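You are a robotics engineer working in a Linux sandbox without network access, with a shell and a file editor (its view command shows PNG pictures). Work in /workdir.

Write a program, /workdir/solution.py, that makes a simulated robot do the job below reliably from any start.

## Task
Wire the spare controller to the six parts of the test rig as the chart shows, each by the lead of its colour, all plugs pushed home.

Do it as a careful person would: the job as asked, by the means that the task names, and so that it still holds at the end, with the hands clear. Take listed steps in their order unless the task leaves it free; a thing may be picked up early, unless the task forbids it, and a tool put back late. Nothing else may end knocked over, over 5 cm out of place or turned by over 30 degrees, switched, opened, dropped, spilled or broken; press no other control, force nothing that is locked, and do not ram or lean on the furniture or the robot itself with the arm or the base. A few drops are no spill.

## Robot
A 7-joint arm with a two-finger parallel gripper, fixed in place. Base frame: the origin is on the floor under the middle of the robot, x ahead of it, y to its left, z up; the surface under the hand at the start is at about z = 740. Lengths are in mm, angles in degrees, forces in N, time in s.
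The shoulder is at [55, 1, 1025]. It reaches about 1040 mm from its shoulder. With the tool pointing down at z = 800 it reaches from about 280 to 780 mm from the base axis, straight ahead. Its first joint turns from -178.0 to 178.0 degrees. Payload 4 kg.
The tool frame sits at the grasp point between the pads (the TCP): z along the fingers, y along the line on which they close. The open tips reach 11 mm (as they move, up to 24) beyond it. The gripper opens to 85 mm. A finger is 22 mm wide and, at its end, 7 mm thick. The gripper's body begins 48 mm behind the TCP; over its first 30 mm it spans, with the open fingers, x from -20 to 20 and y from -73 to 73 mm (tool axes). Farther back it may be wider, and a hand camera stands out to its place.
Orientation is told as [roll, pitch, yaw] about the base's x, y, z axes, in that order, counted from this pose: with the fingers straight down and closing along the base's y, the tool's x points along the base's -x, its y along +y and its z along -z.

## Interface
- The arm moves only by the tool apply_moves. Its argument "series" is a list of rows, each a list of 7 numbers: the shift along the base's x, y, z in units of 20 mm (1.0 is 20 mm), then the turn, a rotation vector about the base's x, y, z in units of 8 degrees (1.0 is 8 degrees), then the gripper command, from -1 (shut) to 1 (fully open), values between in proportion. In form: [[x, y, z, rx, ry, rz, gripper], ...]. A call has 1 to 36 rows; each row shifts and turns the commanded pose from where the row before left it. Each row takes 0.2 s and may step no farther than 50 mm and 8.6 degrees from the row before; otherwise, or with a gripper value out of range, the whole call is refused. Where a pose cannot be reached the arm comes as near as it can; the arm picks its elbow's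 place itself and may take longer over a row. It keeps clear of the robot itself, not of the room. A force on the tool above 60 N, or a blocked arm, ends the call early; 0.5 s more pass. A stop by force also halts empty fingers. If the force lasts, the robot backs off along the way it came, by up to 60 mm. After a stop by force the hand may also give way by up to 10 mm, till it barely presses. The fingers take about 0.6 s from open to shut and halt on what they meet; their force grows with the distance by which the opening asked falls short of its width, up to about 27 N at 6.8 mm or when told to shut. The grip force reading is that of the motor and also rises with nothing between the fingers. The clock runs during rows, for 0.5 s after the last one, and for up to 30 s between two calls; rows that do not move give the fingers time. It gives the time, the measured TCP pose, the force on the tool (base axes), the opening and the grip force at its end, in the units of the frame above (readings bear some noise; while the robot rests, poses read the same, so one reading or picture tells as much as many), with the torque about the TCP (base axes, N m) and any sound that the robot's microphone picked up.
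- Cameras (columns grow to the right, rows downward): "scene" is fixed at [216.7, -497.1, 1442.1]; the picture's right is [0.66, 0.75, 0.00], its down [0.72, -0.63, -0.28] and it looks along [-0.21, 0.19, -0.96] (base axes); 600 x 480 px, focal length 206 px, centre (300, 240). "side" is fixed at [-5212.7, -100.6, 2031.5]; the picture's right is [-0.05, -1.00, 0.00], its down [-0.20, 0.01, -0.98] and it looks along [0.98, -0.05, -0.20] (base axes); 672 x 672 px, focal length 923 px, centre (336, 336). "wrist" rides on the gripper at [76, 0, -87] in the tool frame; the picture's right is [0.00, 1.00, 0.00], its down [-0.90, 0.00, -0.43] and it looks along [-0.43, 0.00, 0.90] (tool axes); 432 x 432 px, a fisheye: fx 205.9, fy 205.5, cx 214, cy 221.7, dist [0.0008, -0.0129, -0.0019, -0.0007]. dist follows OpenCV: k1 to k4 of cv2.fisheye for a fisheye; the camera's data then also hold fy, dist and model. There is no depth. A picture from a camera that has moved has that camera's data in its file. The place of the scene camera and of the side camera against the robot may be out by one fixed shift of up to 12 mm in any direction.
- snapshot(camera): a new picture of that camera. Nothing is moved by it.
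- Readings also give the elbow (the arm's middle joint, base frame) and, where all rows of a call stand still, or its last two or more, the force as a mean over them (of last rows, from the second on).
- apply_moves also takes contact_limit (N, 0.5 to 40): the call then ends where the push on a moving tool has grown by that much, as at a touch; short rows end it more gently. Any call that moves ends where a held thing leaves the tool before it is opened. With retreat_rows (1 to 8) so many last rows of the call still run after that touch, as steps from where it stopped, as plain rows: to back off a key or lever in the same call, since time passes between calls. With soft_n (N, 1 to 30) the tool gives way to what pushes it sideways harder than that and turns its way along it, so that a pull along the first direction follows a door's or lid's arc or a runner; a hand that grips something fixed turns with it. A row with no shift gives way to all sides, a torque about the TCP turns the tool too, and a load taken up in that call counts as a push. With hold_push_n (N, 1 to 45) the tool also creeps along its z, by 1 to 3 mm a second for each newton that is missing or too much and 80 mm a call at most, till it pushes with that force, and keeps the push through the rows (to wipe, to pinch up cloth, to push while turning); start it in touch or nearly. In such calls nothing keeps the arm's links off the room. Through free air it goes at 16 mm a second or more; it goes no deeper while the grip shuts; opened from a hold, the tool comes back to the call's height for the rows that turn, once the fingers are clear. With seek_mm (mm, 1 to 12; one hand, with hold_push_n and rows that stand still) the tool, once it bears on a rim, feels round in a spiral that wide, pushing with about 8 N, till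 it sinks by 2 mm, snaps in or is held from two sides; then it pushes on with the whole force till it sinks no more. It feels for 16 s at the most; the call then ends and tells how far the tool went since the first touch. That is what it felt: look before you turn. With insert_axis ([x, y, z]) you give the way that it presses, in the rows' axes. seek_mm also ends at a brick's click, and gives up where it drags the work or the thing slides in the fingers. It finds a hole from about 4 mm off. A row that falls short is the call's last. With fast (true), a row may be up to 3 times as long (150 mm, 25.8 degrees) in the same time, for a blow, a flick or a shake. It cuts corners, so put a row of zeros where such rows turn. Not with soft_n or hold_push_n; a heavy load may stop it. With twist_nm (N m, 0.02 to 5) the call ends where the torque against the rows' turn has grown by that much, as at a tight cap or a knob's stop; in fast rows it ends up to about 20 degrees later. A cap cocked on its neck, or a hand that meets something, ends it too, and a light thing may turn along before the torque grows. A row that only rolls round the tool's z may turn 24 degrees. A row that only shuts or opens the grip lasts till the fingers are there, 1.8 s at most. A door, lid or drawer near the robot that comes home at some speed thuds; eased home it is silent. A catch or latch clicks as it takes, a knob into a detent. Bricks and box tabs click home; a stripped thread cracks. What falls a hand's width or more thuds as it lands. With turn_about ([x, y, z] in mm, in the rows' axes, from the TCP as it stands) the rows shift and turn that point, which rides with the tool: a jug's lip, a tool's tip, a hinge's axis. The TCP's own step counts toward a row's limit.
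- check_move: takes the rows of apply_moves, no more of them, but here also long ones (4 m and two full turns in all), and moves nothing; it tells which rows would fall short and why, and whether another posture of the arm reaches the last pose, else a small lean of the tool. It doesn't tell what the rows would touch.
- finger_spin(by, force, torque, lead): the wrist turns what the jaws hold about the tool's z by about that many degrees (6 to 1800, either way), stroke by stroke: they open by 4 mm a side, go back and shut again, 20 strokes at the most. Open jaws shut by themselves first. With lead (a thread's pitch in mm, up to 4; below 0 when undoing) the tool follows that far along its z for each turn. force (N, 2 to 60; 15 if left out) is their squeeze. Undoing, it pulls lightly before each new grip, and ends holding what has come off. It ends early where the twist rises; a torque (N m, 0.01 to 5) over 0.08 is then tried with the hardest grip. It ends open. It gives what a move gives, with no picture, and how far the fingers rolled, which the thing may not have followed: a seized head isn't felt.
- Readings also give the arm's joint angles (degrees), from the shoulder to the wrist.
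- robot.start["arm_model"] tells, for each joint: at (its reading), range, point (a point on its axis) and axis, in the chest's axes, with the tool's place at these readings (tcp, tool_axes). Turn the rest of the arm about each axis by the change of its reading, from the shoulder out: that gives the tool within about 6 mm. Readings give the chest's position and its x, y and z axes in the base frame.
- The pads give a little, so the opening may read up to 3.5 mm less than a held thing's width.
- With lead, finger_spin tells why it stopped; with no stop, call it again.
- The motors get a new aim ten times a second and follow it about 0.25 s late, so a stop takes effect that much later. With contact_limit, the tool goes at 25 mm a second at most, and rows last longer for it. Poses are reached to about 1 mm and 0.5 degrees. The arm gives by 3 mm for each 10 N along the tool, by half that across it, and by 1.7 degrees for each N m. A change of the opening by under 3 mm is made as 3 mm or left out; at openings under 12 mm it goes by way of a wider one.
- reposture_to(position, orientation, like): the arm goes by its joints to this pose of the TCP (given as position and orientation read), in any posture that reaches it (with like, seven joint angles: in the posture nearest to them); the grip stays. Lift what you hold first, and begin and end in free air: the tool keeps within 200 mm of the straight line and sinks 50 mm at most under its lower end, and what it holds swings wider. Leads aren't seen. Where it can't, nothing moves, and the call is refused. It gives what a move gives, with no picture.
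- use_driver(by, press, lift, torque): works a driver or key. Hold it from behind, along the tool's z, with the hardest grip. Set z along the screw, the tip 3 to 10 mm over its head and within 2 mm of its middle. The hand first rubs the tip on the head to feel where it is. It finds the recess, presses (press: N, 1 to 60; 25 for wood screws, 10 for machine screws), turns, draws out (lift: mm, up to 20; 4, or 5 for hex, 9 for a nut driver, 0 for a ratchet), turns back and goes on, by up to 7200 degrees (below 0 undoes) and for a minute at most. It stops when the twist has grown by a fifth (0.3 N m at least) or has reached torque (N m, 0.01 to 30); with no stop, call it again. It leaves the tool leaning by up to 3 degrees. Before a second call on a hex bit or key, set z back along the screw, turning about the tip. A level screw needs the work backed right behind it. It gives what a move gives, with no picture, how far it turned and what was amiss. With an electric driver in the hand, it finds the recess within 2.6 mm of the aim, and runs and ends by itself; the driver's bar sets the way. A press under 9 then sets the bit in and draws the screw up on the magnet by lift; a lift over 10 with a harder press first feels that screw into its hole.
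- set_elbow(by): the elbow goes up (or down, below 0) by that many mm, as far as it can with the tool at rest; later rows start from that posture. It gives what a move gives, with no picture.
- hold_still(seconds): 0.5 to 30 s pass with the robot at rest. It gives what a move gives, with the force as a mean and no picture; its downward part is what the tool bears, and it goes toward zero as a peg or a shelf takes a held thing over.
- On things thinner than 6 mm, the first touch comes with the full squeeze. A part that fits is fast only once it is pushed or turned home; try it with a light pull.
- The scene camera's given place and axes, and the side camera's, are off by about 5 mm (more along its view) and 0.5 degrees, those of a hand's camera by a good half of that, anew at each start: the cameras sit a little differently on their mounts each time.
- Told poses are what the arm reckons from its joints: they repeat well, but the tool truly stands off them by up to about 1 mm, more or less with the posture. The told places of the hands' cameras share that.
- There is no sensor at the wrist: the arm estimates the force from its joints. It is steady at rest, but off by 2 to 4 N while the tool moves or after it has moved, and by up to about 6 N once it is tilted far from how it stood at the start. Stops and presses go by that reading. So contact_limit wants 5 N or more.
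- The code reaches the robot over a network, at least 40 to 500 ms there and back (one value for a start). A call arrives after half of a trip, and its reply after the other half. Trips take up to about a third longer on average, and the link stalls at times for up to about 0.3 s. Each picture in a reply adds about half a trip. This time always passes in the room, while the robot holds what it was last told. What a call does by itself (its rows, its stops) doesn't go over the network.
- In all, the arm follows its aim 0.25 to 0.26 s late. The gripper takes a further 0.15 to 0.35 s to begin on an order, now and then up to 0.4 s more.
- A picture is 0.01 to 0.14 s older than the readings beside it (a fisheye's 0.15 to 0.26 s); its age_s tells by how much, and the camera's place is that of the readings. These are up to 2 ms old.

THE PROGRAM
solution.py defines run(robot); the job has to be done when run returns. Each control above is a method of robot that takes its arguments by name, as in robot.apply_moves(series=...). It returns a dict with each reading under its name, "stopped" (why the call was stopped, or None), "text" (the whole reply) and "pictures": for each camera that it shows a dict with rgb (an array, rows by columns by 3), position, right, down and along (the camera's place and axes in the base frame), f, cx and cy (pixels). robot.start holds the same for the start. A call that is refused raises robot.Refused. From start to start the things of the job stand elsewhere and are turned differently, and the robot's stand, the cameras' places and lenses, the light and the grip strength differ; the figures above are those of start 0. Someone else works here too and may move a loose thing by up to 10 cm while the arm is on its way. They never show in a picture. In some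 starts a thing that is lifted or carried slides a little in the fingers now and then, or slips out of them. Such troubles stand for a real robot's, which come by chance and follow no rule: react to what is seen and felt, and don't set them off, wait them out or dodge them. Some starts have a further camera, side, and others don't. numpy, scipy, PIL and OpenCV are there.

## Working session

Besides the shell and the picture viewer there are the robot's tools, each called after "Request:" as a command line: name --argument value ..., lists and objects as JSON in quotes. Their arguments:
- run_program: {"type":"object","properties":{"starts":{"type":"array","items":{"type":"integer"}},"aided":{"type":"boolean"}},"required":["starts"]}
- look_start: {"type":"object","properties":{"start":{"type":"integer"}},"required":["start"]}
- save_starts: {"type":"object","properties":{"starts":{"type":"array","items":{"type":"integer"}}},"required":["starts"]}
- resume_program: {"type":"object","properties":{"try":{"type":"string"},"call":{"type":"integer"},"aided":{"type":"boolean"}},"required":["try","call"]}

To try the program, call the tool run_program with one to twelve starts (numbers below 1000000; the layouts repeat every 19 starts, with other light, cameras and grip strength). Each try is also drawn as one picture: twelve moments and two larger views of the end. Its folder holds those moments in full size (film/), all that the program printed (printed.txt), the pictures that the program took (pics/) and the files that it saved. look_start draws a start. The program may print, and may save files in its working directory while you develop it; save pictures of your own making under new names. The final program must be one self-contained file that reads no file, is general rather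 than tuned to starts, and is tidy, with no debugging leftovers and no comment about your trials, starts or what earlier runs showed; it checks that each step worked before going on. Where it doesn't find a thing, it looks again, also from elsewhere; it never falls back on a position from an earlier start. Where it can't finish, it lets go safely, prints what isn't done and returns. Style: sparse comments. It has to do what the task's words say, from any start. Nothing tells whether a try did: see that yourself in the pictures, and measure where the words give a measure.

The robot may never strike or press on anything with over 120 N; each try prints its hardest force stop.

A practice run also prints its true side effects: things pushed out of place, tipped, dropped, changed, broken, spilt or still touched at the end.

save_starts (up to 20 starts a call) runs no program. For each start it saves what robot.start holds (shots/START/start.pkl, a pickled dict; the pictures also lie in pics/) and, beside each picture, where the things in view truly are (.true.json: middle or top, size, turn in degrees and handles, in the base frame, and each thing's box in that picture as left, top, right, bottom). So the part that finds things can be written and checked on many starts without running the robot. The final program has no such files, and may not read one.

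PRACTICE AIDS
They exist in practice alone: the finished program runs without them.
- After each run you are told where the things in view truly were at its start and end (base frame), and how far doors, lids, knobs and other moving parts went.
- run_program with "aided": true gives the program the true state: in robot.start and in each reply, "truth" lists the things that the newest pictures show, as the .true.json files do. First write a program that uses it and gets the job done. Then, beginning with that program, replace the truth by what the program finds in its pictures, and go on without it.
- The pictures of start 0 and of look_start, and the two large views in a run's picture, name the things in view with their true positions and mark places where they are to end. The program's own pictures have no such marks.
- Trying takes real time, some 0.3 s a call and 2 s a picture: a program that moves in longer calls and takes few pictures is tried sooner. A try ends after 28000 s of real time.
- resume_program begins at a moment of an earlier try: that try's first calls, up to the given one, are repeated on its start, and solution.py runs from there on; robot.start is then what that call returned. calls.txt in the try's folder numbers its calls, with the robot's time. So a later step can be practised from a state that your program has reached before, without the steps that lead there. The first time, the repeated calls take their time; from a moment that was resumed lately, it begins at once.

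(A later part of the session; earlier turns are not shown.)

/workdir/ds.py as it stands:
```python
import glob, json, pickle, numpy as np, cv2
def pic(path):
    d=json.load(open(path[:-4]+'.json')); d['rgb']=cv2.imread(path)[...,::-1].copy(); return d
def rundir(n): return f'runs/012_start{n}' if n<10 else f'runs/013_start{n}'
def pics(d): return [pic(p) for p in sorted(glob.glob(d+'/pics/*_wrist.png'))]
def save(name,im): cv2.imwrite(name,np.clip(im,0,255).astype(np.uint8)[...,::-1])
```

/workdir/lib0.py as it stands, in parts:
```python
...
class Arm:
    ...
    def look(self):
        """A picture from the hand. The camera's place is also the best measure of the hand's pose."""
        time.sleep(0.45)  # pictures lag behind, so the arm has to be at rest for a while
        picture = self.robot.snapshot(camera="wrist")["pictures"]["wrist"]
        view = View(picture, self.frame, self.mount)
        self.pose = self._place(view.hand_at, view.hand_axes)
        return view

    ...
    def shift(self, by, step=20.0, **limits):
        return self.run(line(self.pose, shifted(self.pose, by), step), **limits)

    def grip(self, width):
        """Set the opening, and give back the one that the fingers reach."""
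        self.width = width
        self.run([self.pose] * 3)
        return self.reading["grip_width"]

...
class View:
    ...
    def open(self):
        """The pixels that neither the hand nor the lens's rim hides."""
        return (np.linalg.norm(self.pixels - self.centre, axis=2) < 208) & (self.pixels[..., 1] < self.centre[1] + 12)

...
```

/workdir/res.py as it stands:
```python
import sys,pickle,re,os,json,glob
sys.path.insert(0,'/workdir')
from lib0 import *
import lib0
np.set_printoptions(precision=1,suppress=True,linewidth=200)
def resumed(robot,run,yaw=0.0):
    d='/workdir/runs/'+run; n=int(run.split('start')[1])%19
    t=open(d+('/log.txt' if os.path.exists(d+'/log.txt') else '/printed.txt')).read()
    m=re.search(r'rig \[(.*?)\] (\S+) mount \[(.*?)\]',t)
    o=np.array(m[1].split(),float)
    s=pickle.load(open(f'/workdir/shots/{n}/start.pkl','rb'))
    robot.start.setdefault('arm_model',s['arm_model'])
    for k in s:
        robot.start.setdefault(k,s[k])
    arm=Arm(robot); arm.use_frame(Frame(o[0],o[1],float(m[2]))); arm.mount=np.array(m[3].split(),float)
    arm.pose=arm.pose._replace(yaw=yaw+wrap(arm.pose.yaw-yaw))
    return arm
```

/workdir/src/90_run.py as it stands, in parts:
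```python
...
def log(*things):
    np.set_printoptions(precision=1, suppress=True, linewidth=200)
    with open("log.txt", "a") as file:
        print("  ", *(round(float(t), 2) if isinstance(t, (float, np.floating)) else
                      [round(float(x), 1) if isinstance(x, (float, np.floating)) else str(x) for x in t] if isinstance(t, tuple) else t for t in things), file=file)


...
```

```bash
cd /workdir && python3 sm.py runs/024_start55 0 800 | cut -c1-420; cat sv.py pv.py; grep -n -i "pop\|thud" runs/024_*/calls.txt | head
```

```text
rig [530.8 191.1 740. ] -0.09 mount [ 3.6  1.4  2.5 -0.  -0.2  0. ] [12, 11, 7, 7] shoulder [-468. -187.  285.]
#0 48.0 orange port 3 [orange [ -84.3 -224.7 6 ] -84.2 0.0] True | close [ -83.8 -224.8 6.6] -84.2 1.3] 0.01 | way False 0 | pinch 12.0 | hole port 3 0.0 [ 0.5 0.3 -0 ] | push [-1.8 -1.3 -0.7] True
#1 95.1 orange igniter [orange [-90 345.7 6 ] 95.9 0.0] True | close [-90.4 344.9 6.9] 95.8 -1.2] 0.01 | way False 0 | pinch 13.1 | hole igniter 0.0 [-0 0.6 -0 ] | push [-0.1 -1.3 -1.7] True
#2 139.4 green port 5 [green [-66.1 225.4 6 ] 64.3 0.0] True | close [-66 225.3 6.6] 64.0 -1.0] 0.01 | way False 4176 | way True 3360 | TROUBLE Blocked(there is no room for the fingers) None []
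#3 161.0 green pit sensor [green [-131.2 -317.1 6 ] -95.2 0.0] True | close [-130.4 -318.3 6.4] -95.2 0.9] 0.04 | way False 0 | pinch 12.0 | hole pit sensor 0.0 [ 0.3 0 -0 ] | push [-1.9 -1 -0.6] True
#4 202.8 green port 5 [green [-65.9 227.7 6 ] 62.0 0.0] False | drag 45 at(-65.9 227.7 6 62 12 ) roll-8.0 to(-175.1 110.7 29.3) yaw 62.0>48.5 | pinch 12.3
#5 235.1 green port 5 [green [-173.2 129.2 6 ] 65.7 0.0] True | close [-173.8 128.8 7.1] 65.4 2.5] 0.0 | way False 2200 | way True 944 | TROUBLE Blocked(there is no room for the fingers) None []
#6 258.9 green port 5 [green [-174 128.3 6 ] 63.7 0.0] False | drag 181 at(-202 -196.5 2 160.4 4 ) roll0.0 to(-95.2 -315.6 29.3) yaw -199.6>-184.4 | pinch 2.9
#7 306.3 green port 5 [green [-137.1 -49.1 6 ] 55.2 0.0] True | close [-137.7 -49.4 6.8] 54.1 -1.8] 0.0 | way False 704 | way True 48 | pinch 12.0 | hole port 5 0.0 [ 0.4 0.2 -0 ] | push [ 2.4 -1.2 -1.9] True
#8 352.0 blue fan [blue [-144.3 296.1 6 ] 82.8 0.0] True | close [-144.3 295.7 6.6] 83.2 2.3] 0.0 | way False 0 | pinch 12.0 | hole fan 0.0 [-0.3 0.6 -0 ] | push [-1.6 -1.3 -0.4] True
#9 395.0 blue port 1 [blue [ -53.8 -196 6 ] -72.4 0.0] False fenced | drag 98 at(-92.5 -67.2 2 -74.7 4 ) roll0.0 to(-175.9 69.3 29.3) yaw -74.7>-64.4 | pinch 2.5 | TROUBLE Stuck(the arm stopped short) stopped in row 5: the force on the tool changed by as much as was asked; the commanded pose now lies on the rows line as far along as the tool got []
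#10 426.5 blue port 1 [blue [ -53.7 -196.3 6 ] -71.6 0.0] False fenced | drag 143 at(-111.4 8.6 2 -80.8 4 ) roll0.0 to(-174.9 240.1 29.3) yaw -80.8>-80.8 | pinch 0.0 | TROUBLE Blocked(the fingers shut to 0.0 mm) None []
#11 454.1 blue port 1 [blue [ -53.9 -196.3 6 ] -65.6 0.0] False fenced | drag 177 at(-123.9 85.6 2 -83.4 4 ) roll0.0 to(-181.9 339.1 29.3) yaw -83.4>-83.4 | pinch 3.2 | TROUBLE Stuck(the arm stopped short) stopped in row 12: the force on the tool changed by as much as was asked; the commanded pose now lies on the rows line as far along as the tool got []
#12 496.3 blue port 1 [blue [-112.9 1.5 6 ] -65.9 0.0] True | close [-112.6 2.1 7 ] -66.2 1.6] 0.0 | way False 0 | pinch 12.0 | hole port 1 0.0 [-0 0.3 -0 ] | push [-1.8 -1.4 -0.7] True | POP
  checks port1:5.43
#12 540.3 check igniter | pinch 0.0 | TROUBLE Blocked(the fingers shut to 0.0 mm) None []
  checks fan:1.57 port3:3.97 port5:3.5 pitse:4.79
#13 606.6 orange igniter [orange [-307 402.5 6 ] 113.2 0.0] True | close [-310.3 404.1 6.8] 117.2 -1.9] 0.01 | way False 0 | pinch 14.1 | hole igniter 0.0 [-0 0.7 -0 ] | push [-5.1 -0.8 -1.5] False | seek [ 4.8 186.8 43.5] 15.15 False stopped in row 13: the force on the tool | rock 0 [ 6.4 186.9 42.5] 13.5 [-21.9 -2.8 2.6] False | rock 4 [ 7.8 186.8 43.5] 19.15 [-24.2 -4.6 6.3] False | rock -4 [ 8.9 186.7 41.2] 11.15
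#14 675.1 orange igniter [orange [-300.6 391 6 ] 88.2 0.0] True | close [-300.9 390.3 6.5] 88.3 -1.1] 0.01 | way False 0 | pinch 13.1 | hole igniter 0.0 [-0.1 0.5 -0 ] | push [-0.8 -1.5 -0.9] True
#15 724.4 white port 6 [white [-224.8 242.5 6 ] 93.2 0.0] True | close [-225.1 242.1 6 ] 93.1 3.6] 0.1 | way False 424 | way True 8 | pinch 12.0 | hole port 6 0.0 [ 0.2 0.3 -0 ] | push [ 5.3 -1.6 -0.6] True
#16 767.2 white meat probe [white [-188.1 -463.2 6 ] -73.6 0.0] True | close [-187.9 -463.2 6.8] -73.5 1.9] 0.09 | way False 0 | pinch 12.0 | hole meat probe 0.0 [ 0.3 0.2 -0 ] | push [-0.1 -1.5 -0.2] True
"""sv.py rundir [every] : survey maps of a run -> v/a.png"""
import sys,re
from lib0 import *
from ds import *
d=sys.argv[1]
import os; t=open(d+('/log.txt' if os.path.exists(d+'/log.txt') else '/printed.txt')).read()
m=re.search(r'rig \[(.*?)\] (\S+) mount \[(.*?)\]',t)
o=np.array(m[1].split(),float); f=Frame(o[0],o[1],float(m[2])); mount=np.array(m[3].split(),float)
files=sorted(glob.glob(d+'/pics/*_wrist.json'),key=lambda p:int(p.split('/')[-1].split('_')[0]))
S=[p for p in files[5:] if abs(json.load(open(p))['position'][2]-1020)<6]
G=[S[i:i+3] for i in range(0,len(S)-2,3)]
sel=eval(sys.argv[2]) if len(sys.argv)>2 else range(len(G))
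sc=float(sys.argv[3]) if len(sys.argv)>3 else 1.8
ims=[]
for k in sel:
    pts=grid(np.arange(30,-325,-sc),np.arange(540,-470,-sc),4)
    best=np.zeros(pts.shape[:2]); out=np.zeros(pts.shape)
    for p in G[k]:
        v=View(pic(p[:-5]+'.png'),f,mount); w=(v.sample(pts,v.open)>0.9)/np.linalg.norm(pts-v.at,axis=2)
        m=w>best; out[m]=v.sample(pts)[m]*1.25; best[m]=w[m]
    out=np.ascontiguousarray(out); cv2.putText(out,f'{k} #{G[k][0].split("/")[-1][:4]}',(5,out.shape[0]-8),0,0.6,(255,255,0),1)
    ims.append(out)
c=max(1,1750//ims[0].shape[1])
while len(ims)%c: ims.append(ims[0]*0)
save('v/a.png',np.vstack([np.hstack(ims[i:i+c]) for i in range(0,len(ims),c)]))
"""pv.py rundir first last [cols] : wrist pictures -> v/a.png"""
import sys
from ds import *
d=sys.argv[1]; a,b=int(sys.argv[2]),int(sys.argv[3]); c=int(sys.argv[4]) if len(sys.argv)>4 else 4
F=[p for p in sorted(glob.glob(d+'/pics/*_wrist.png'),key=lambda p:int(p.split('/')[-1].split('_')[0])) if a<=int(p.split('/')[-1].split('_')[0])<=b]
ims=[]
for p in F:
    im=np.ascontiguousarray(np.clip(pic(p)['rgb'][:330]*1.25,0,255).astype(np.uint8)); cv2.putText(im,p.split('/')[-1].split('_')[0],(3,18),0,0.6,(255,255,0),1); ims.append(im)
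while len(ims)%c: ims.append(ims[0]*0)
save('v/a.png',np.vstack([np.hstack(ims[i:i+c]) for i in range(0,len(ims),c)]))
```

```bash
cd /workdir && python3 sv.py runs/024_start55 "[0,8,9,11,12,13]" 1.3; head -c 1500 runs/024_start55/calls.txt; awk '$2>425 && $2<545' runs/024_start55/calls.txt | cut -c1-160 | head -5
```

```text
1 1.4 s apply_moves
2 17.1 s reposture_to
3 19.1 s apply_moves
4 19.6 s snapshot
5 22.0 s apply_moves
6 22.6 s snapshot
7 23.7 s apply_moves
8 25.3 s set_elbow
9 27.5 s apply_moves
10 28.1 s snapshot
11 31.5 s apply_moves
12 33.0 s set_elbow
13 34.8 s apply_moves
14 35.4 s snapshot
15 39.1 s apply_moves
16 39.7 s snapshot
17 42.5 s apply_moves
18 43.9 s set_elbow
19 44.7 s apply_moves
20 45.3 s snapshot
21 48.0 s apply_moves
22 48.5 s snapshot
23 53.0 s apply_moves
24 54.5 s set_elbow
25 56.7 s apply_moves
26 57.2 s snapshot
27 59.2 s apply_moves
28 59.8 s snapshot
29 60.8 s apply_moves
30 61.4 s snapshot
31 62.9 s apply_moves
32 63.7 s apply_moves
33 65.1 s apply_moves
34 66.7 s apply_moves
35 67.2 s snapshot
36 68.0 s apply_moves
37 71.1 s apply_moves
38 72.5 s set_elbow
39 73.7 s apply_moves
40 74.3 s snapshot
41 75.6 s apply_moves
42 76.2 s snapshot
43 77.0 s apply_moves
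44 77.6 s snapshot
45 81.1 s apply_moves
46 82.7 s apply_moves
47 83.8 s apply_moves
48 86.6 s apply_moves
49 87.2 s snapshot
50 90.2 s apply_moves
51 90.7 s snapshot
52 92.3 s apply_moves
53 93.7 s set_elbow
54 95.1 s apply_moves
55 95.6 s snapshot
56 102.4 s apply_moves
57 102.9 s snapshot
58 104.5 s apply_moves
59 105.0 s snapshot
60 107.0 s apply_moves
61 107.5 s snapshot
62 108.9 s apply_moves
63 110.4 s apply_moves
64 112.0 s apply_moves
65 113.6 s apply_moves
66 114.1 s snapshot
67 115.0 s apply_moves
68 118.8 s apply_moves
69 119.3 s snapshot
70 120.7 s apply_moves
71 121.2 s snapshot
72 122.1 s a261 426.5 s apply_moves
262 427.0 s snapshot
263 431.6 s apply_moves
264 432.2 s snapshot
265 433.2 s apply_moves
```

View /workdir/v/a.png

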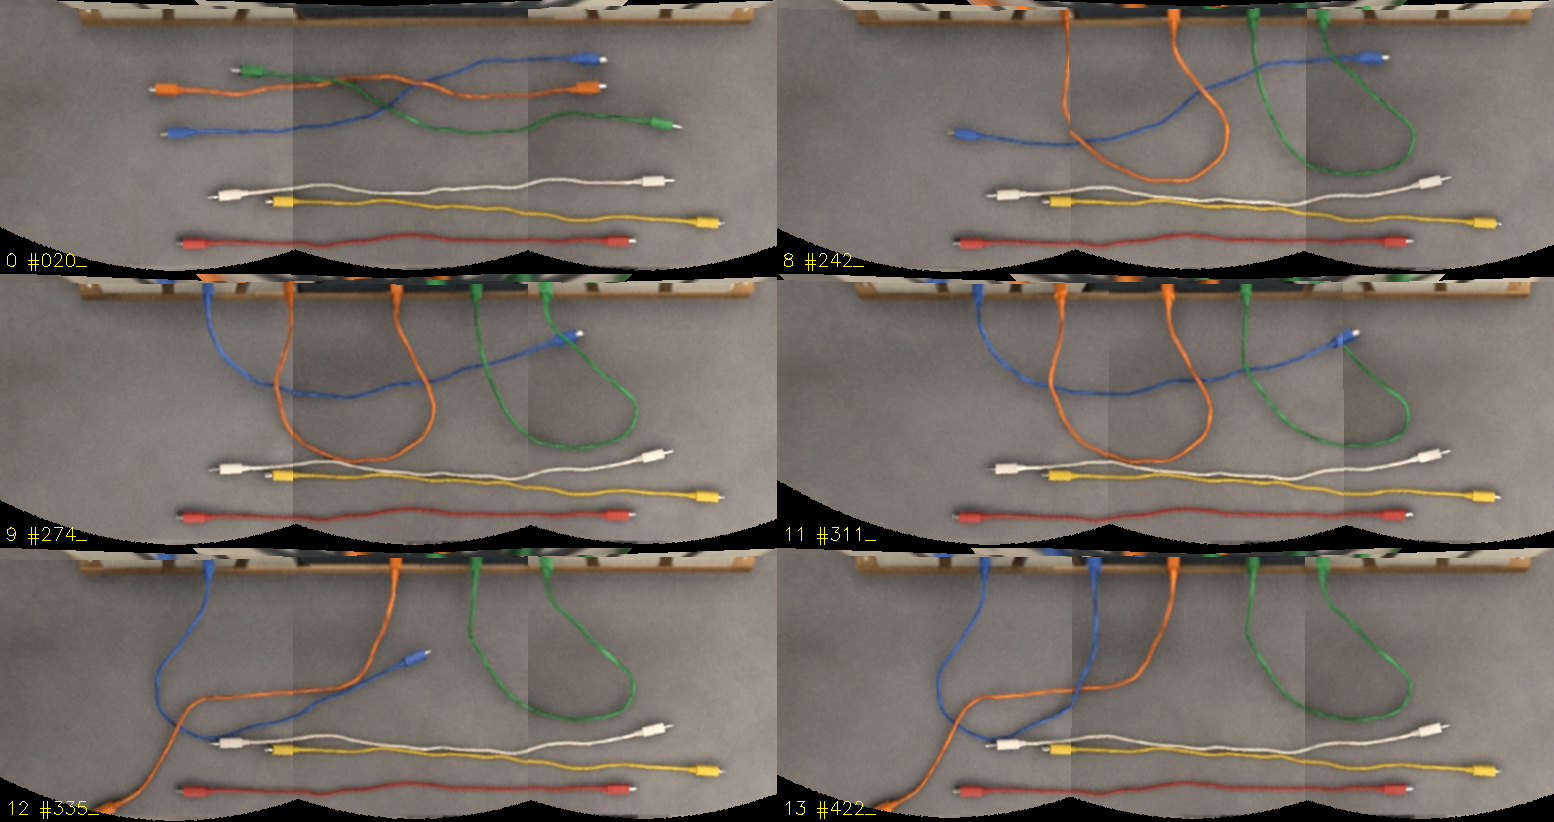

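```bash
cd /workdir && awk '/^ *T 395/,/^ *T 496/' runs/024_start55/log.txt | cut -c1-260; sed -n 255,340p runs/024_start55/calls.txt | awk '{printf "%s:%s:%s ", $1,$2,substr($4,1,4)}'; echo; python3 - <<'E'
import re,glob
n=0
for d in sorted(glob.glob('runs/02[14]_*')):
    t=open(d+'/log.txt').read()
    for s in re.split(r'\nT ',t)[1:]:
        if 'drag plan' in s:
            n+=1
            g=re.search(r'pinch (.*)',s); tr=re.search(r'TROUBLE (.*)',s)
            if tr: print(d[5:],s.split()[0],s.split()[1],g[1] if g else None,tr[1][:75])
print(n)
E
```

```text
T 395.0 blue port 1 ['blue', '[ -53.8 -196.     6. ]', -72.4, 0.0] False fenced hidden []
   drag plan 98 [-92.5 -67.2   2.  -74.7   4. ] ['[-92.5 -67.2  24.6]', -74.7, 0.0, 0.0] ['[-175.9   69.3   29.3]', -64.4, 0.0, 0.0] [-114.3  -53.     6. ]
   drag at [1.  0.3 0. ] 0.0
   pinch 2.5 28.7 [1.5 0.2 4.3] [ 2.3 -0.3 10.5]
   TROUBLE Stuck('the arm stopped short') stopped in row 5: the force on the tool changed by as much as was asked; the commanded pose now lies on the row's line, as far along as the tool got []
   
T 426.5 blue port 1 ['blue', '[ -53.7 -196.3    6. ]', -71.6, 0.0] False fenced hidden []
   drag plan 143 [-111.4    8.6    2.   -80.8    4. ] ['[-111.4    8.6   24.6]', -80.8, 0.0, 0.0] ['[-174.9  240.1   29.3]', -80.8, 0.0, 0.0] [-117.5   30.8    6. ]
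   drag at [2.  0.3 0. ] -5.0
   pinch 0.0 28.7 [1.7 0.8 2.5] [2.9 0.2 7. ]
   TROUBLE Blocked('the fingers shut to 0.0 mm') None []
   
T 454.1 blue port 1 ['blue', '[ -53.9 -196.3    6. ]', -65.6, 0.0] False fenced hidden []
   drag plan 177 [-123.9   85.6    2.   -83.4    4. ] ['[-123.9   85.6   24.6]', -83.4, 0.0, 0.0] ['[-181.9  339.1   29.3]', -83.4, 0.0, 0.0] [-115.7   49.5    6. ]
   drag at [0. 0. 0.] 0.0
   pinch 3.2 28.9 [-0.1  0.2  0.2] [0.3 0.2 1.6]
   TROUBLE Stuck('the arm stopped short') stopped in row 12: the force on the tool changed by as much as was asked; the commanded pose now lies on the row's line, as far along as the tool got []
   
T 496.3 blue port 1 ['blue', '[-112.9    1.5    6. ]', -65.9, 0.0] True  hidden []
255:418.5:appl 256:419.1:snap 257:421.6:appl 258:422.1:snap 259:423.6:appl 260:424.9:set_ 261:426.5:appl 262:427.0:snap 263:431.6:appl 264:432.2:snap 265:433.2:appl 266:434.8:appl 267:436.4:appl 268:438.8:appl 269:439.8:appl 270:443.6:appl 271:444.1:snap 272:446.5:appl 273:447.0:snap 274:447.9:appl 275:449.2:set_ 276:451.8:appl 277:453.1:set_ 278:454.1:appl 279:454.6:snap 280:458.5:appl 281:460.0:set_ 282:461.7:appl 283:463.1:set_ 284:464.4:appl 285:465.0:snap 286:466.6:appl 287:468.0:appl 288:469.6:appl 289:479.9:appl 290:482.4:appl 291:483.4:appl 292:487.0:appl 293:487.5:snap 294:489.9:appl 295:490.4:snap 296:491.9:set_ 297:493.8:appl 298:495.3:set_ 299:496.3:appl 300:496.8:snap 301:499.5:appl 302:501.1:set_ 303:502.3:appl 304:504.1:set_ 305:505.3:appl 306:505.8:snap 307:507.5:appl 308:508.1:snap 309:509.1:appl 310:509.6:snap 311:511.0:appl 312:511.8:appl 313:513.2:appl 314:514.8:appl 315:515.4:snap 316:516.2:appl 317:519.2:appl 318:519.8:snap 319:521.0:appl 320:521.5:snap 321:522.4:appl 322:522.9:snap 323:526.6:appl 324:528.2:appl 325:529.2:appl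 326:530.4:appl 327:531.0:snap 328:531.9:appl 329:533.2:appl 330:535.0:appl 331:537.6:appl 332:539.2:appl 333:540.3:appl 334:541.8:appl 335:542.3:snap 336:543.2:appl 337:544.8:appl 338:546.5:appl 339:548.3:appl 340:549.5:appl 
021_start20 321.9 blue 0.0 30.5 [-0.8  4.7  7.7] [-5.4 -0.3  9.3] the fingers shut to 0.0 mm None ['snap']
021_start27 194.2 blue 0.0 29.3 [-0.2  0.7  0.7] [ 0.9 -0.1  0.2] the fingers shut to 0.0 mm None ['snap']
021_start27 785.0 yellow 0.0 26.6 [1.3 0.4 3.7] [1.5 2.1 9.1] the fingers shut to 0.0 mm None ['snap']
021_start27 810.3 yellow 0.0 29.9 [1.7 0.9 3.8] [1.5 2.5 9.8] the fingers shut to 0.0 mm None ['snap']
021_start30 88.2 orange 0.0 27.0 [0.2 0.3 0. ] [ 0.5  0.1 -0.2] the fingers shut to 0.0 mm None ['snap']
024_start39 183.1 blue 0.3 30.9 [-0.4 -0.3  0.2] [-0.1 -0.3  0. ] Blocked('the fingers shut to 0.3 mm') None []
024_start40 277.9 orange 0.0 21.2 [2.6 0.7 3. ] [ 4.2 -0.8  7.8] Blocked('the fingers shut to 0.0 mm') None []
024_start40 305.7 orange 0.8 26.7 [-0.2  0.2  0.5] [ 1.4 -2.2  0.7] Blocked('the fingers shut to 0.8 mm') None []
024_start43 753.9 yellow 3.7 33.7 [-0.1  0.1 -0.4] [ 1.   0.4 -0.2] Stuck('the arm stopped short') stopped in row 5: the force on the tool chan
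024_start53 567.8 white 3.2 28.7 [0.3 0.6 0.4] [ 2.1 -0.6  2.1] Stuck('the arm stopped short') stopped in row 11: the force on the tool cha
024_start55 395.0 blue 2.5 28.7 [1.5 0.2 4.3] [ 2.3 -0.3 10.5] Stuck('the arm stopped short') stopped in row 5: the force on the tool chan
024_start55 426.5 blue 0.0 28.7 [1.7 0.8 2.5] [2.9 0.2 7. ] Blocked('the fingers shut to 0.0 mm') None []
024_start55 454.1 blue 3.2 28.9 [-0.1  0.2  0.2] [0.3 0.2 1.6] Stuck('the arm stopped short') stopped in row 12: the force on the tool cha
133
```

```bash
cd /workdir && cat > solution.py <<'E'
import sys
sys.path.insert(0,'/workdir')
from res import *
def run(robot):
    arm=resumed(robot,'024_start55',-83.4); arm.width=0.0
    def st(tag):
        arm.look(); robot.snapshot(camera='scene')
        print(tag,arm.reading['time_s'],arm.pose,arm.force,arm.reading['grip_width'],arm.sounds,(arm.reading['stopped'] or '')[:40])
    st('stop')
    arm.grip(22.0); st('open')
    arm.shift([0,0,20]); st('up20')
    arm.shift([0,0,25]); st('up45')
    for k in range(3):
        arm.shift([0,0,25]); st('up')
E
```

```text
(no output)
```

Request:
resume_program --try "024_start55" --call 289

```text
start 55: the program ran to its end; ended at 493 s after 20 calls; force stops 0; side effects: none; picture: runs/025_start55/film.png
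truly, at the start (base frame, mm): blue lead middle [434.0, 231.0, 743.0]; blue plug middle [389.0, 499.0, 746.0], turned 15.0 degrees; blue plug middle [482.0, -35.0, 746.0], turned 0.0 degrees; red lead middle [247.0, 203.0, 743.0]; red plug middle [246.0, 478.0, 746.0], turned 143.0 degrees; red plug middle [248.0, -73.0, 746.0], turned 150.0 degrees; orange lead middle [447.0, 239.0, 743.0]; orange plug middle [444.0, 514.0, 746.0], turned 171.0 degrees; orange plug middle [446.0, -34.0, 746.0], turned 175.0 degrees; yellow lead middle [287.0, 89.0, 743.0]; yellow plug middle [300.0, 364.0, 746.0], turned 44.0 degrees; yellow plug middle [272.0, -186.0, 746.0], turned 126.0 degrees; green lead middle [418.0, 140.0, 744.0]; green plug middle [468.0, 407.0, 746.0], turned -39.0 degrees; green plug middle [398.0, -131.0, 746.0], turned -161.0 degrees; white lead middle [317.0, 158.0, 743.0]
truly, at the end (base frame, mm): blue lead middle [375.0, 411.0, 749.0]; blue plug middle [516.0, 467.0, 785.0], turned 26.0 degrees; blue plug middle [417.0, 192.0, 746.0], turned -158.0 degrees; red lead middle [247.0, 203.0, 743.0]; red plug middle [246.0, 478.0, 746.0], turned 143.0 degrees; orange lead middle [420.0, 378.0, 831.0]; orange plug middle [514.0, 384.0, 790.0], turned -150.0 degrees; yellow lead middle [287.0, 89.0, 743.0]; yellow plug middle [300.0, 364.0, 746.0], turned 37.0 degrees; green lead middle [399.0, 13.0, 765.0]; green plug middle [517.0, 3.0, 785.0], turned 83.0 degrees; white lead middle [306.0, 156.0, 743.0]; white plug middle [309.0, 434.0, 746.0], turned 177.0 degrees
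stop 479.9 Pose(at=array([-165. ,  288.7,   44.9]), yaw=np.float64(-84.3034951954663), tilt=np.float64(0.49999851080946606), roll=np.float64(0.7099117201738218)) [ 3.8 -3.6  0.7] 2.9 [] stopped in row 12: the force on the tool
open 483.1 Pose(at=array([-164. ,  288. ,   44.6]), yaw=np.float64(-84.41844764245891), tilt=np.float64(0.6327578821772499), roll=np.float64(0.7579943316771838)) [ 1.7 -1.3  1. ] 23.2 [] 
up20 484.7 Pose(at=array([-165.9,  289.5,   65.3]), yaw=np.float64(-84.09200407061891), tilt=np.float64(0.2037157071487285), roll=np.float64(0.74473248671821)) [ 3.6 -2.8 -0.7] 22.8 [] 
up45 486.4 Pose(at=array([-164.9,  288.3,   89.2]), yaw=np.float64(-84.22713946650484), tilt=np.float64(0.33330351623273174), roll=np.float64(0.7327000576779671)) [ 3.7 -3.2 -1.6] 23.2 [] 
up 488.1 Pose(at=array([-163.1,  286.3,  113.5]), yaw=np.float64(-84.4218944051523), tilt=np.float64(0.550140602875448), roll=np.float64(0.8314568310048371)) [ 5.6 -4.8 -2.9] 23.2 [] 
up 489.9 Pose(at=array([-160.9,  284.4,  137.4]), yaw=np.float64(-84.79273524282053), tilt=np.float64(0.8830349697594255), roll=np.float64(0.8409474921024584)) [ 7.4 -8.4 -5.2] 23.9 [] 
up 492.1 Pose(at=array([-159.3,  282.5,  159.1]), yaw=np.float64(-85.26076885446369), tilt=np.float64(1.3062461436980504), roll=np.float64(0.8499698630225619)) [ 11.8 -11.2 -11.2] 23.9 []
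```

```bash
cd /workdir && ls runs/025_start55/pics; python3 pv.py runs/025_start55 0 100 4
```

```text
333_wrist.json
333_wrist.png
334_scene.json
334_scene.png
336_wrist.json
336_wrist.png
337_scene.json
337_scene.png
339_wrist.json
339_wrist.png
340_scene.json
340_scene.png
342_wrist.json
342_wrist.png
343_scene.json
343_scene.png
345_wrist.json
345_wrist.png
346_scene.json
346_scene.png
348_wrist.json
348_wrist.png
349_scene.json
349_scene.png
351_wrist.json
351_wrist.png
352_scene.json
352_scene.pngTraceback (most recent call last):
  File "/workdir/pv.py", line 10, in <module>
    save('v/a.png',np.vstack([np.hstack(ims[i:i+c]) for i in range(0,len(ims),c)]))
                   ~~~~~~~~~^^^^^^^^^^^^^^^^^^^^^^^^^^^^^^^^^^^^^^^^^^^^^^^^^^^^^^
    return _nx.concatenate(arrs, 0, dtype=dtype, casting=casting)
           ~~~~~~~~~~~~~~~^^^^^^^^^^^^^^^^^^^^^^^^^^^^^^^^^^^^^^^
ValueError: need at least one array to concatenate
```

View /workdir/v/a.png

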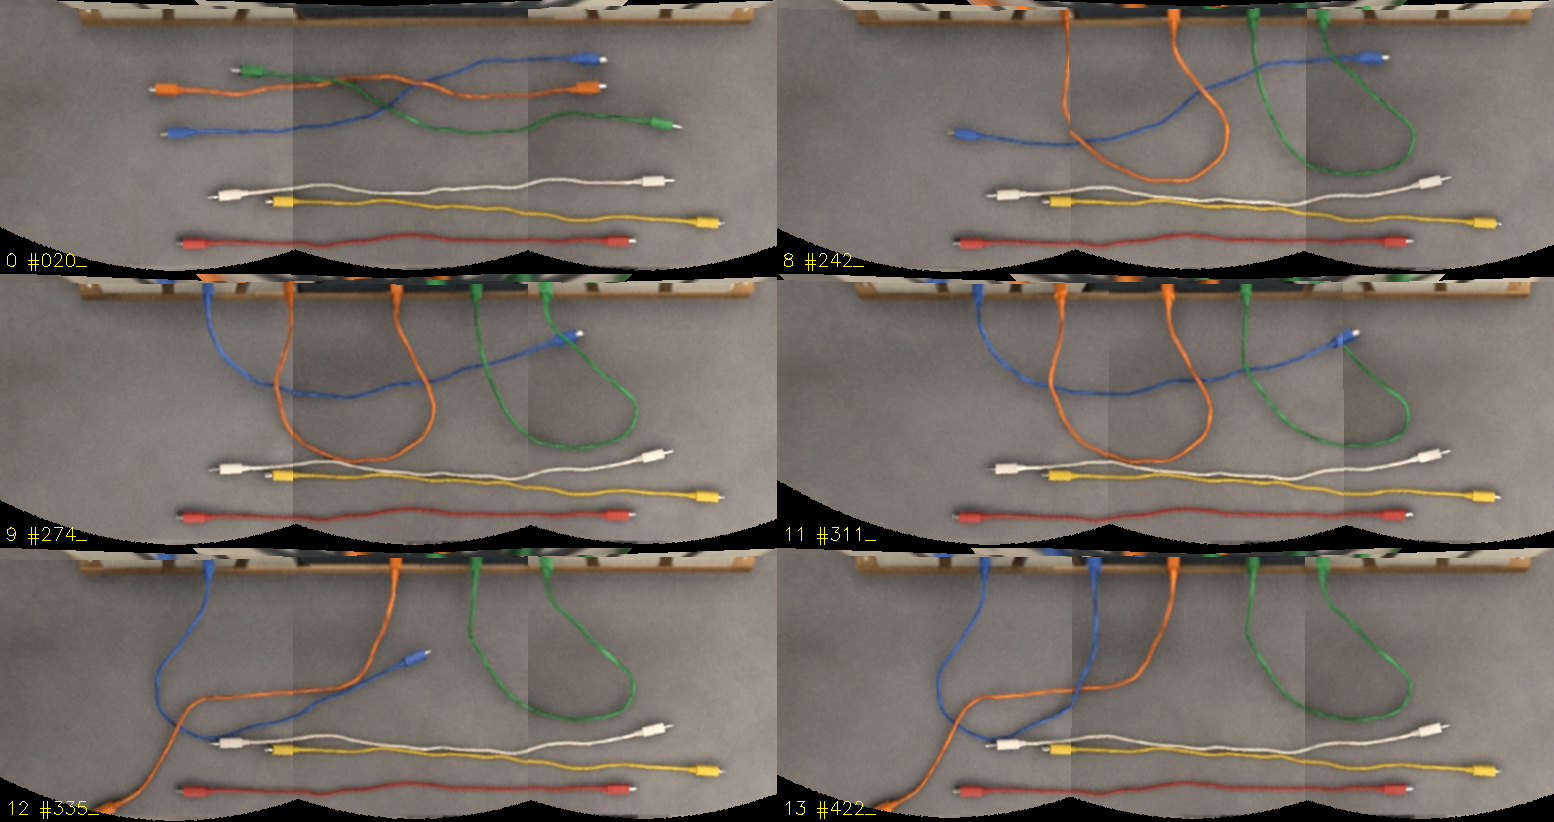

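View /workdir/runs/025_start55/film.png

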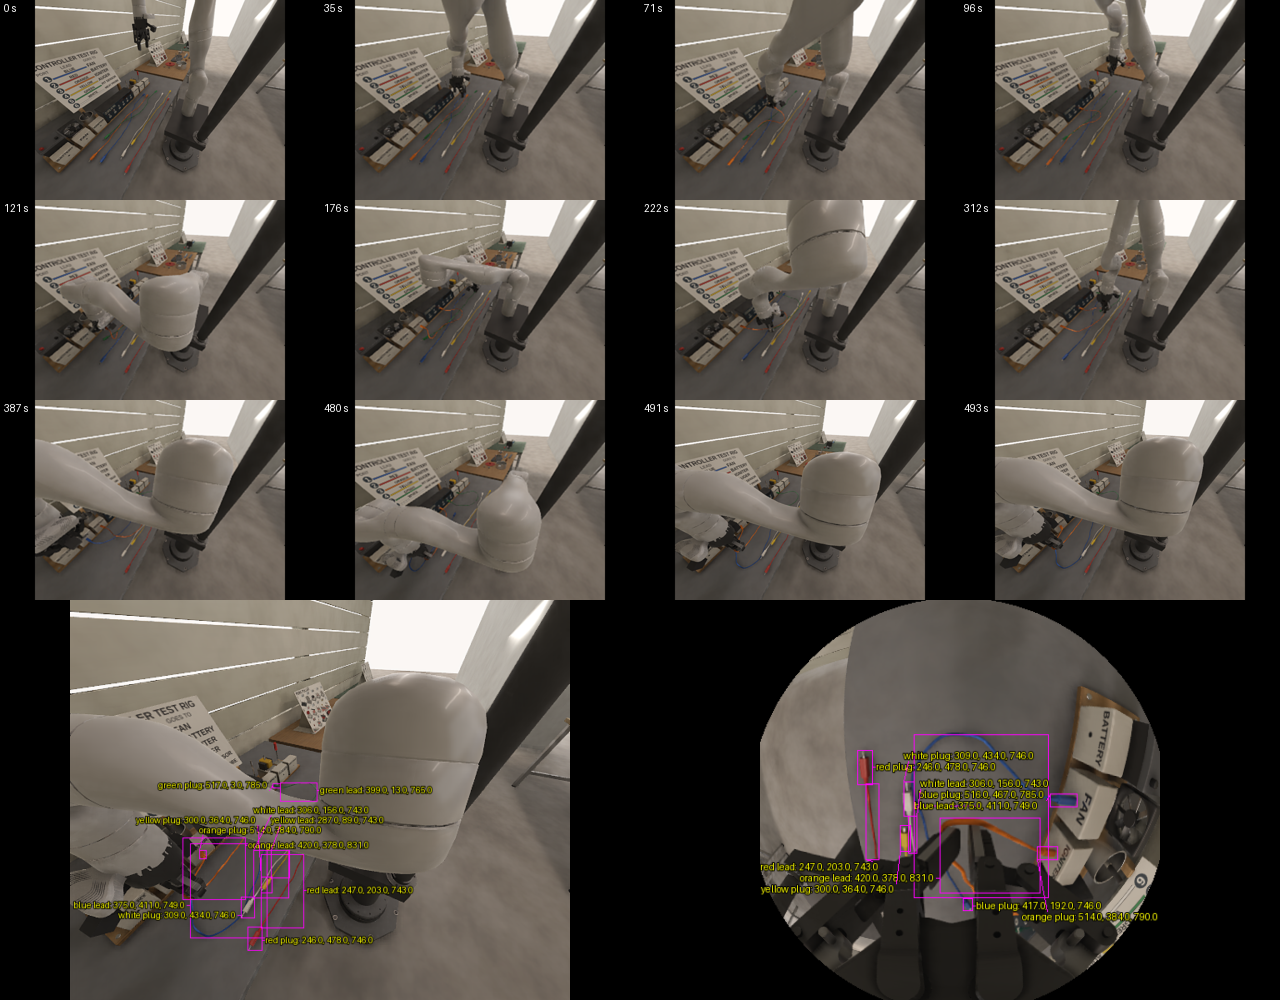

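```bash
cd /workdir && python3 - <<'E'
import cv2,glob,numpy as np
F=sorted(glob.glob('runs/025_start55/pics/*_wrist.png'))
ims=[cv2.resize(np.clip(cv2.imread(f)[150:370,90:340]*1.6,0,255).astype(np.uint8),None,fx=2,fy=2,interpolation=cv2.INTER_CUBIC) for f in F[:6]]
cv2.imwrite('v/a.png',np.vstack([np.hstack(ims[:3]),np.hstack(ims[3:])]))
E
```

```text
(no output)
```

View /workdir/v/a.png

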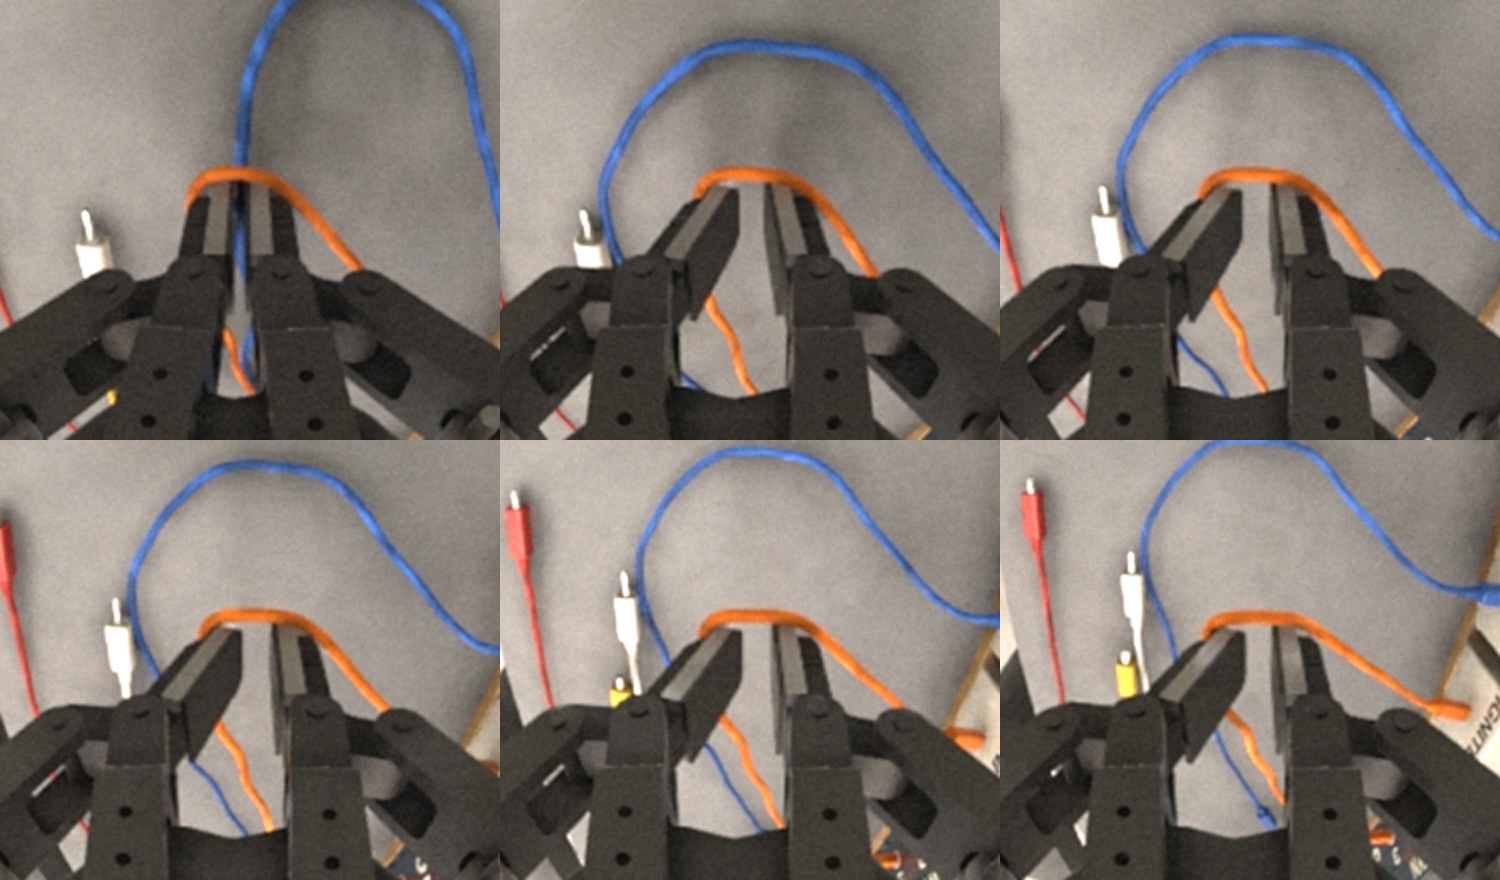

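```bash
cd /workdir && cat t20.py ds.py
```

```text
"""offline: fence + plan on survey k of a run, with the filled sockets read from the log"""
import sys,lib0,time
from t14 import *
lib0.log=lambda *a:print('   ',*a)
class R:
    def __init__(s,n): s.start=pickle.load(open(f'shots/{n}/start.pkl','rb'))
def state(d,k):
    f,mount,files=runinfo(d)
    S=[p for p in files[5:] if abs(json.load(open(p))['position'][2]-1020)<6]
    import os; t=open(d+('/log.txt' if os.path.exists(d+'/log.txt') else '/printed.txt')).read()
    steps=[s for s in re.split(r'\nT ',t)[1:] if ' check ' not in s.split('\n')[0]]
    arm=Arm(R(int(d.split('start')[1])%19)); arm.use_frame(f); arm.mount=mount; arm.width=22
    job=Wiring(arm)
    for s in steps[:k]:
        if 'hole' in s and 'TROUBLE' not in s: job.filled.add(re.search(r'hole (.*?) \d+\.',s)[1])
    return arm,job,Bench([View(pic(p[:-5]+'.png'),f,mount) for p in S[3*k:3*k+3]])
def draw(b,ends,plan=None):
    im=np.choose(b.source[...,None],[v.sample(b.cells) for v in b.views])*1.2
    im=np.ascontiguousarray(im,np.float32); P=lambda p:tuple(int(x) for x in b._index(p)[::-1])
    for e in ends:
        im[e.fence>0]*=[1,0.6,0.6]
        for p in e.track[::2]: cv2.circle(im,P(p),1,(0,255,255),-1)
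        if e.plug: cv2.circle(im,P(e.plug.at),14,(0,255,255),1)
    if plan: cv2.arrowedLine(im,P(plan[0].at),P(plan[2].at),(255,0,255),2,tipLength=0.1)
    return im[::-1,::-1]
if __name__=='__main__':
    np.set_printoptions(precision=0,suppress=True,linewidth=200)
    ims=[]
    for a in sys.argv[1:]:
        d,k=a.split(':'); arm,job,b=state('runs/'+d,int(k)); t=time.time()
        ends=[e for c in CHART for e in job.loose_ends(b,c)]
        e=min(ends,key=lambda e:job.rank(b,e)); print(a,e.colour,e.socket,job.takeable(e),e.fence.any())
        plan=None if job.takeable(e) else plan_drag(arm,b,e)
        print(round(time.time()-t,1)); ims.append(draw(b,[e],plan))
    save('v/a.png',np.vstack(ims))
import glob, json, pickle, numpy as np, cv2
def pic(path):
    d=json.load(open(path[:-4]+'.json')); d['rgb']=cv2.imread(path)[...,::-1].copy(); return d
def rundir(n): return f'runs/012_start{n}' if n<10 else f'runs/013_start{n}'
def pics(d): return [pic(p) for p in sorted(glob.glob(d+'/pics/*_wrist.png'))]
def save(name,im): cv2.imwrite(name,np.clip(im,0,255).astype(np.uint8)[...,::-1])
```

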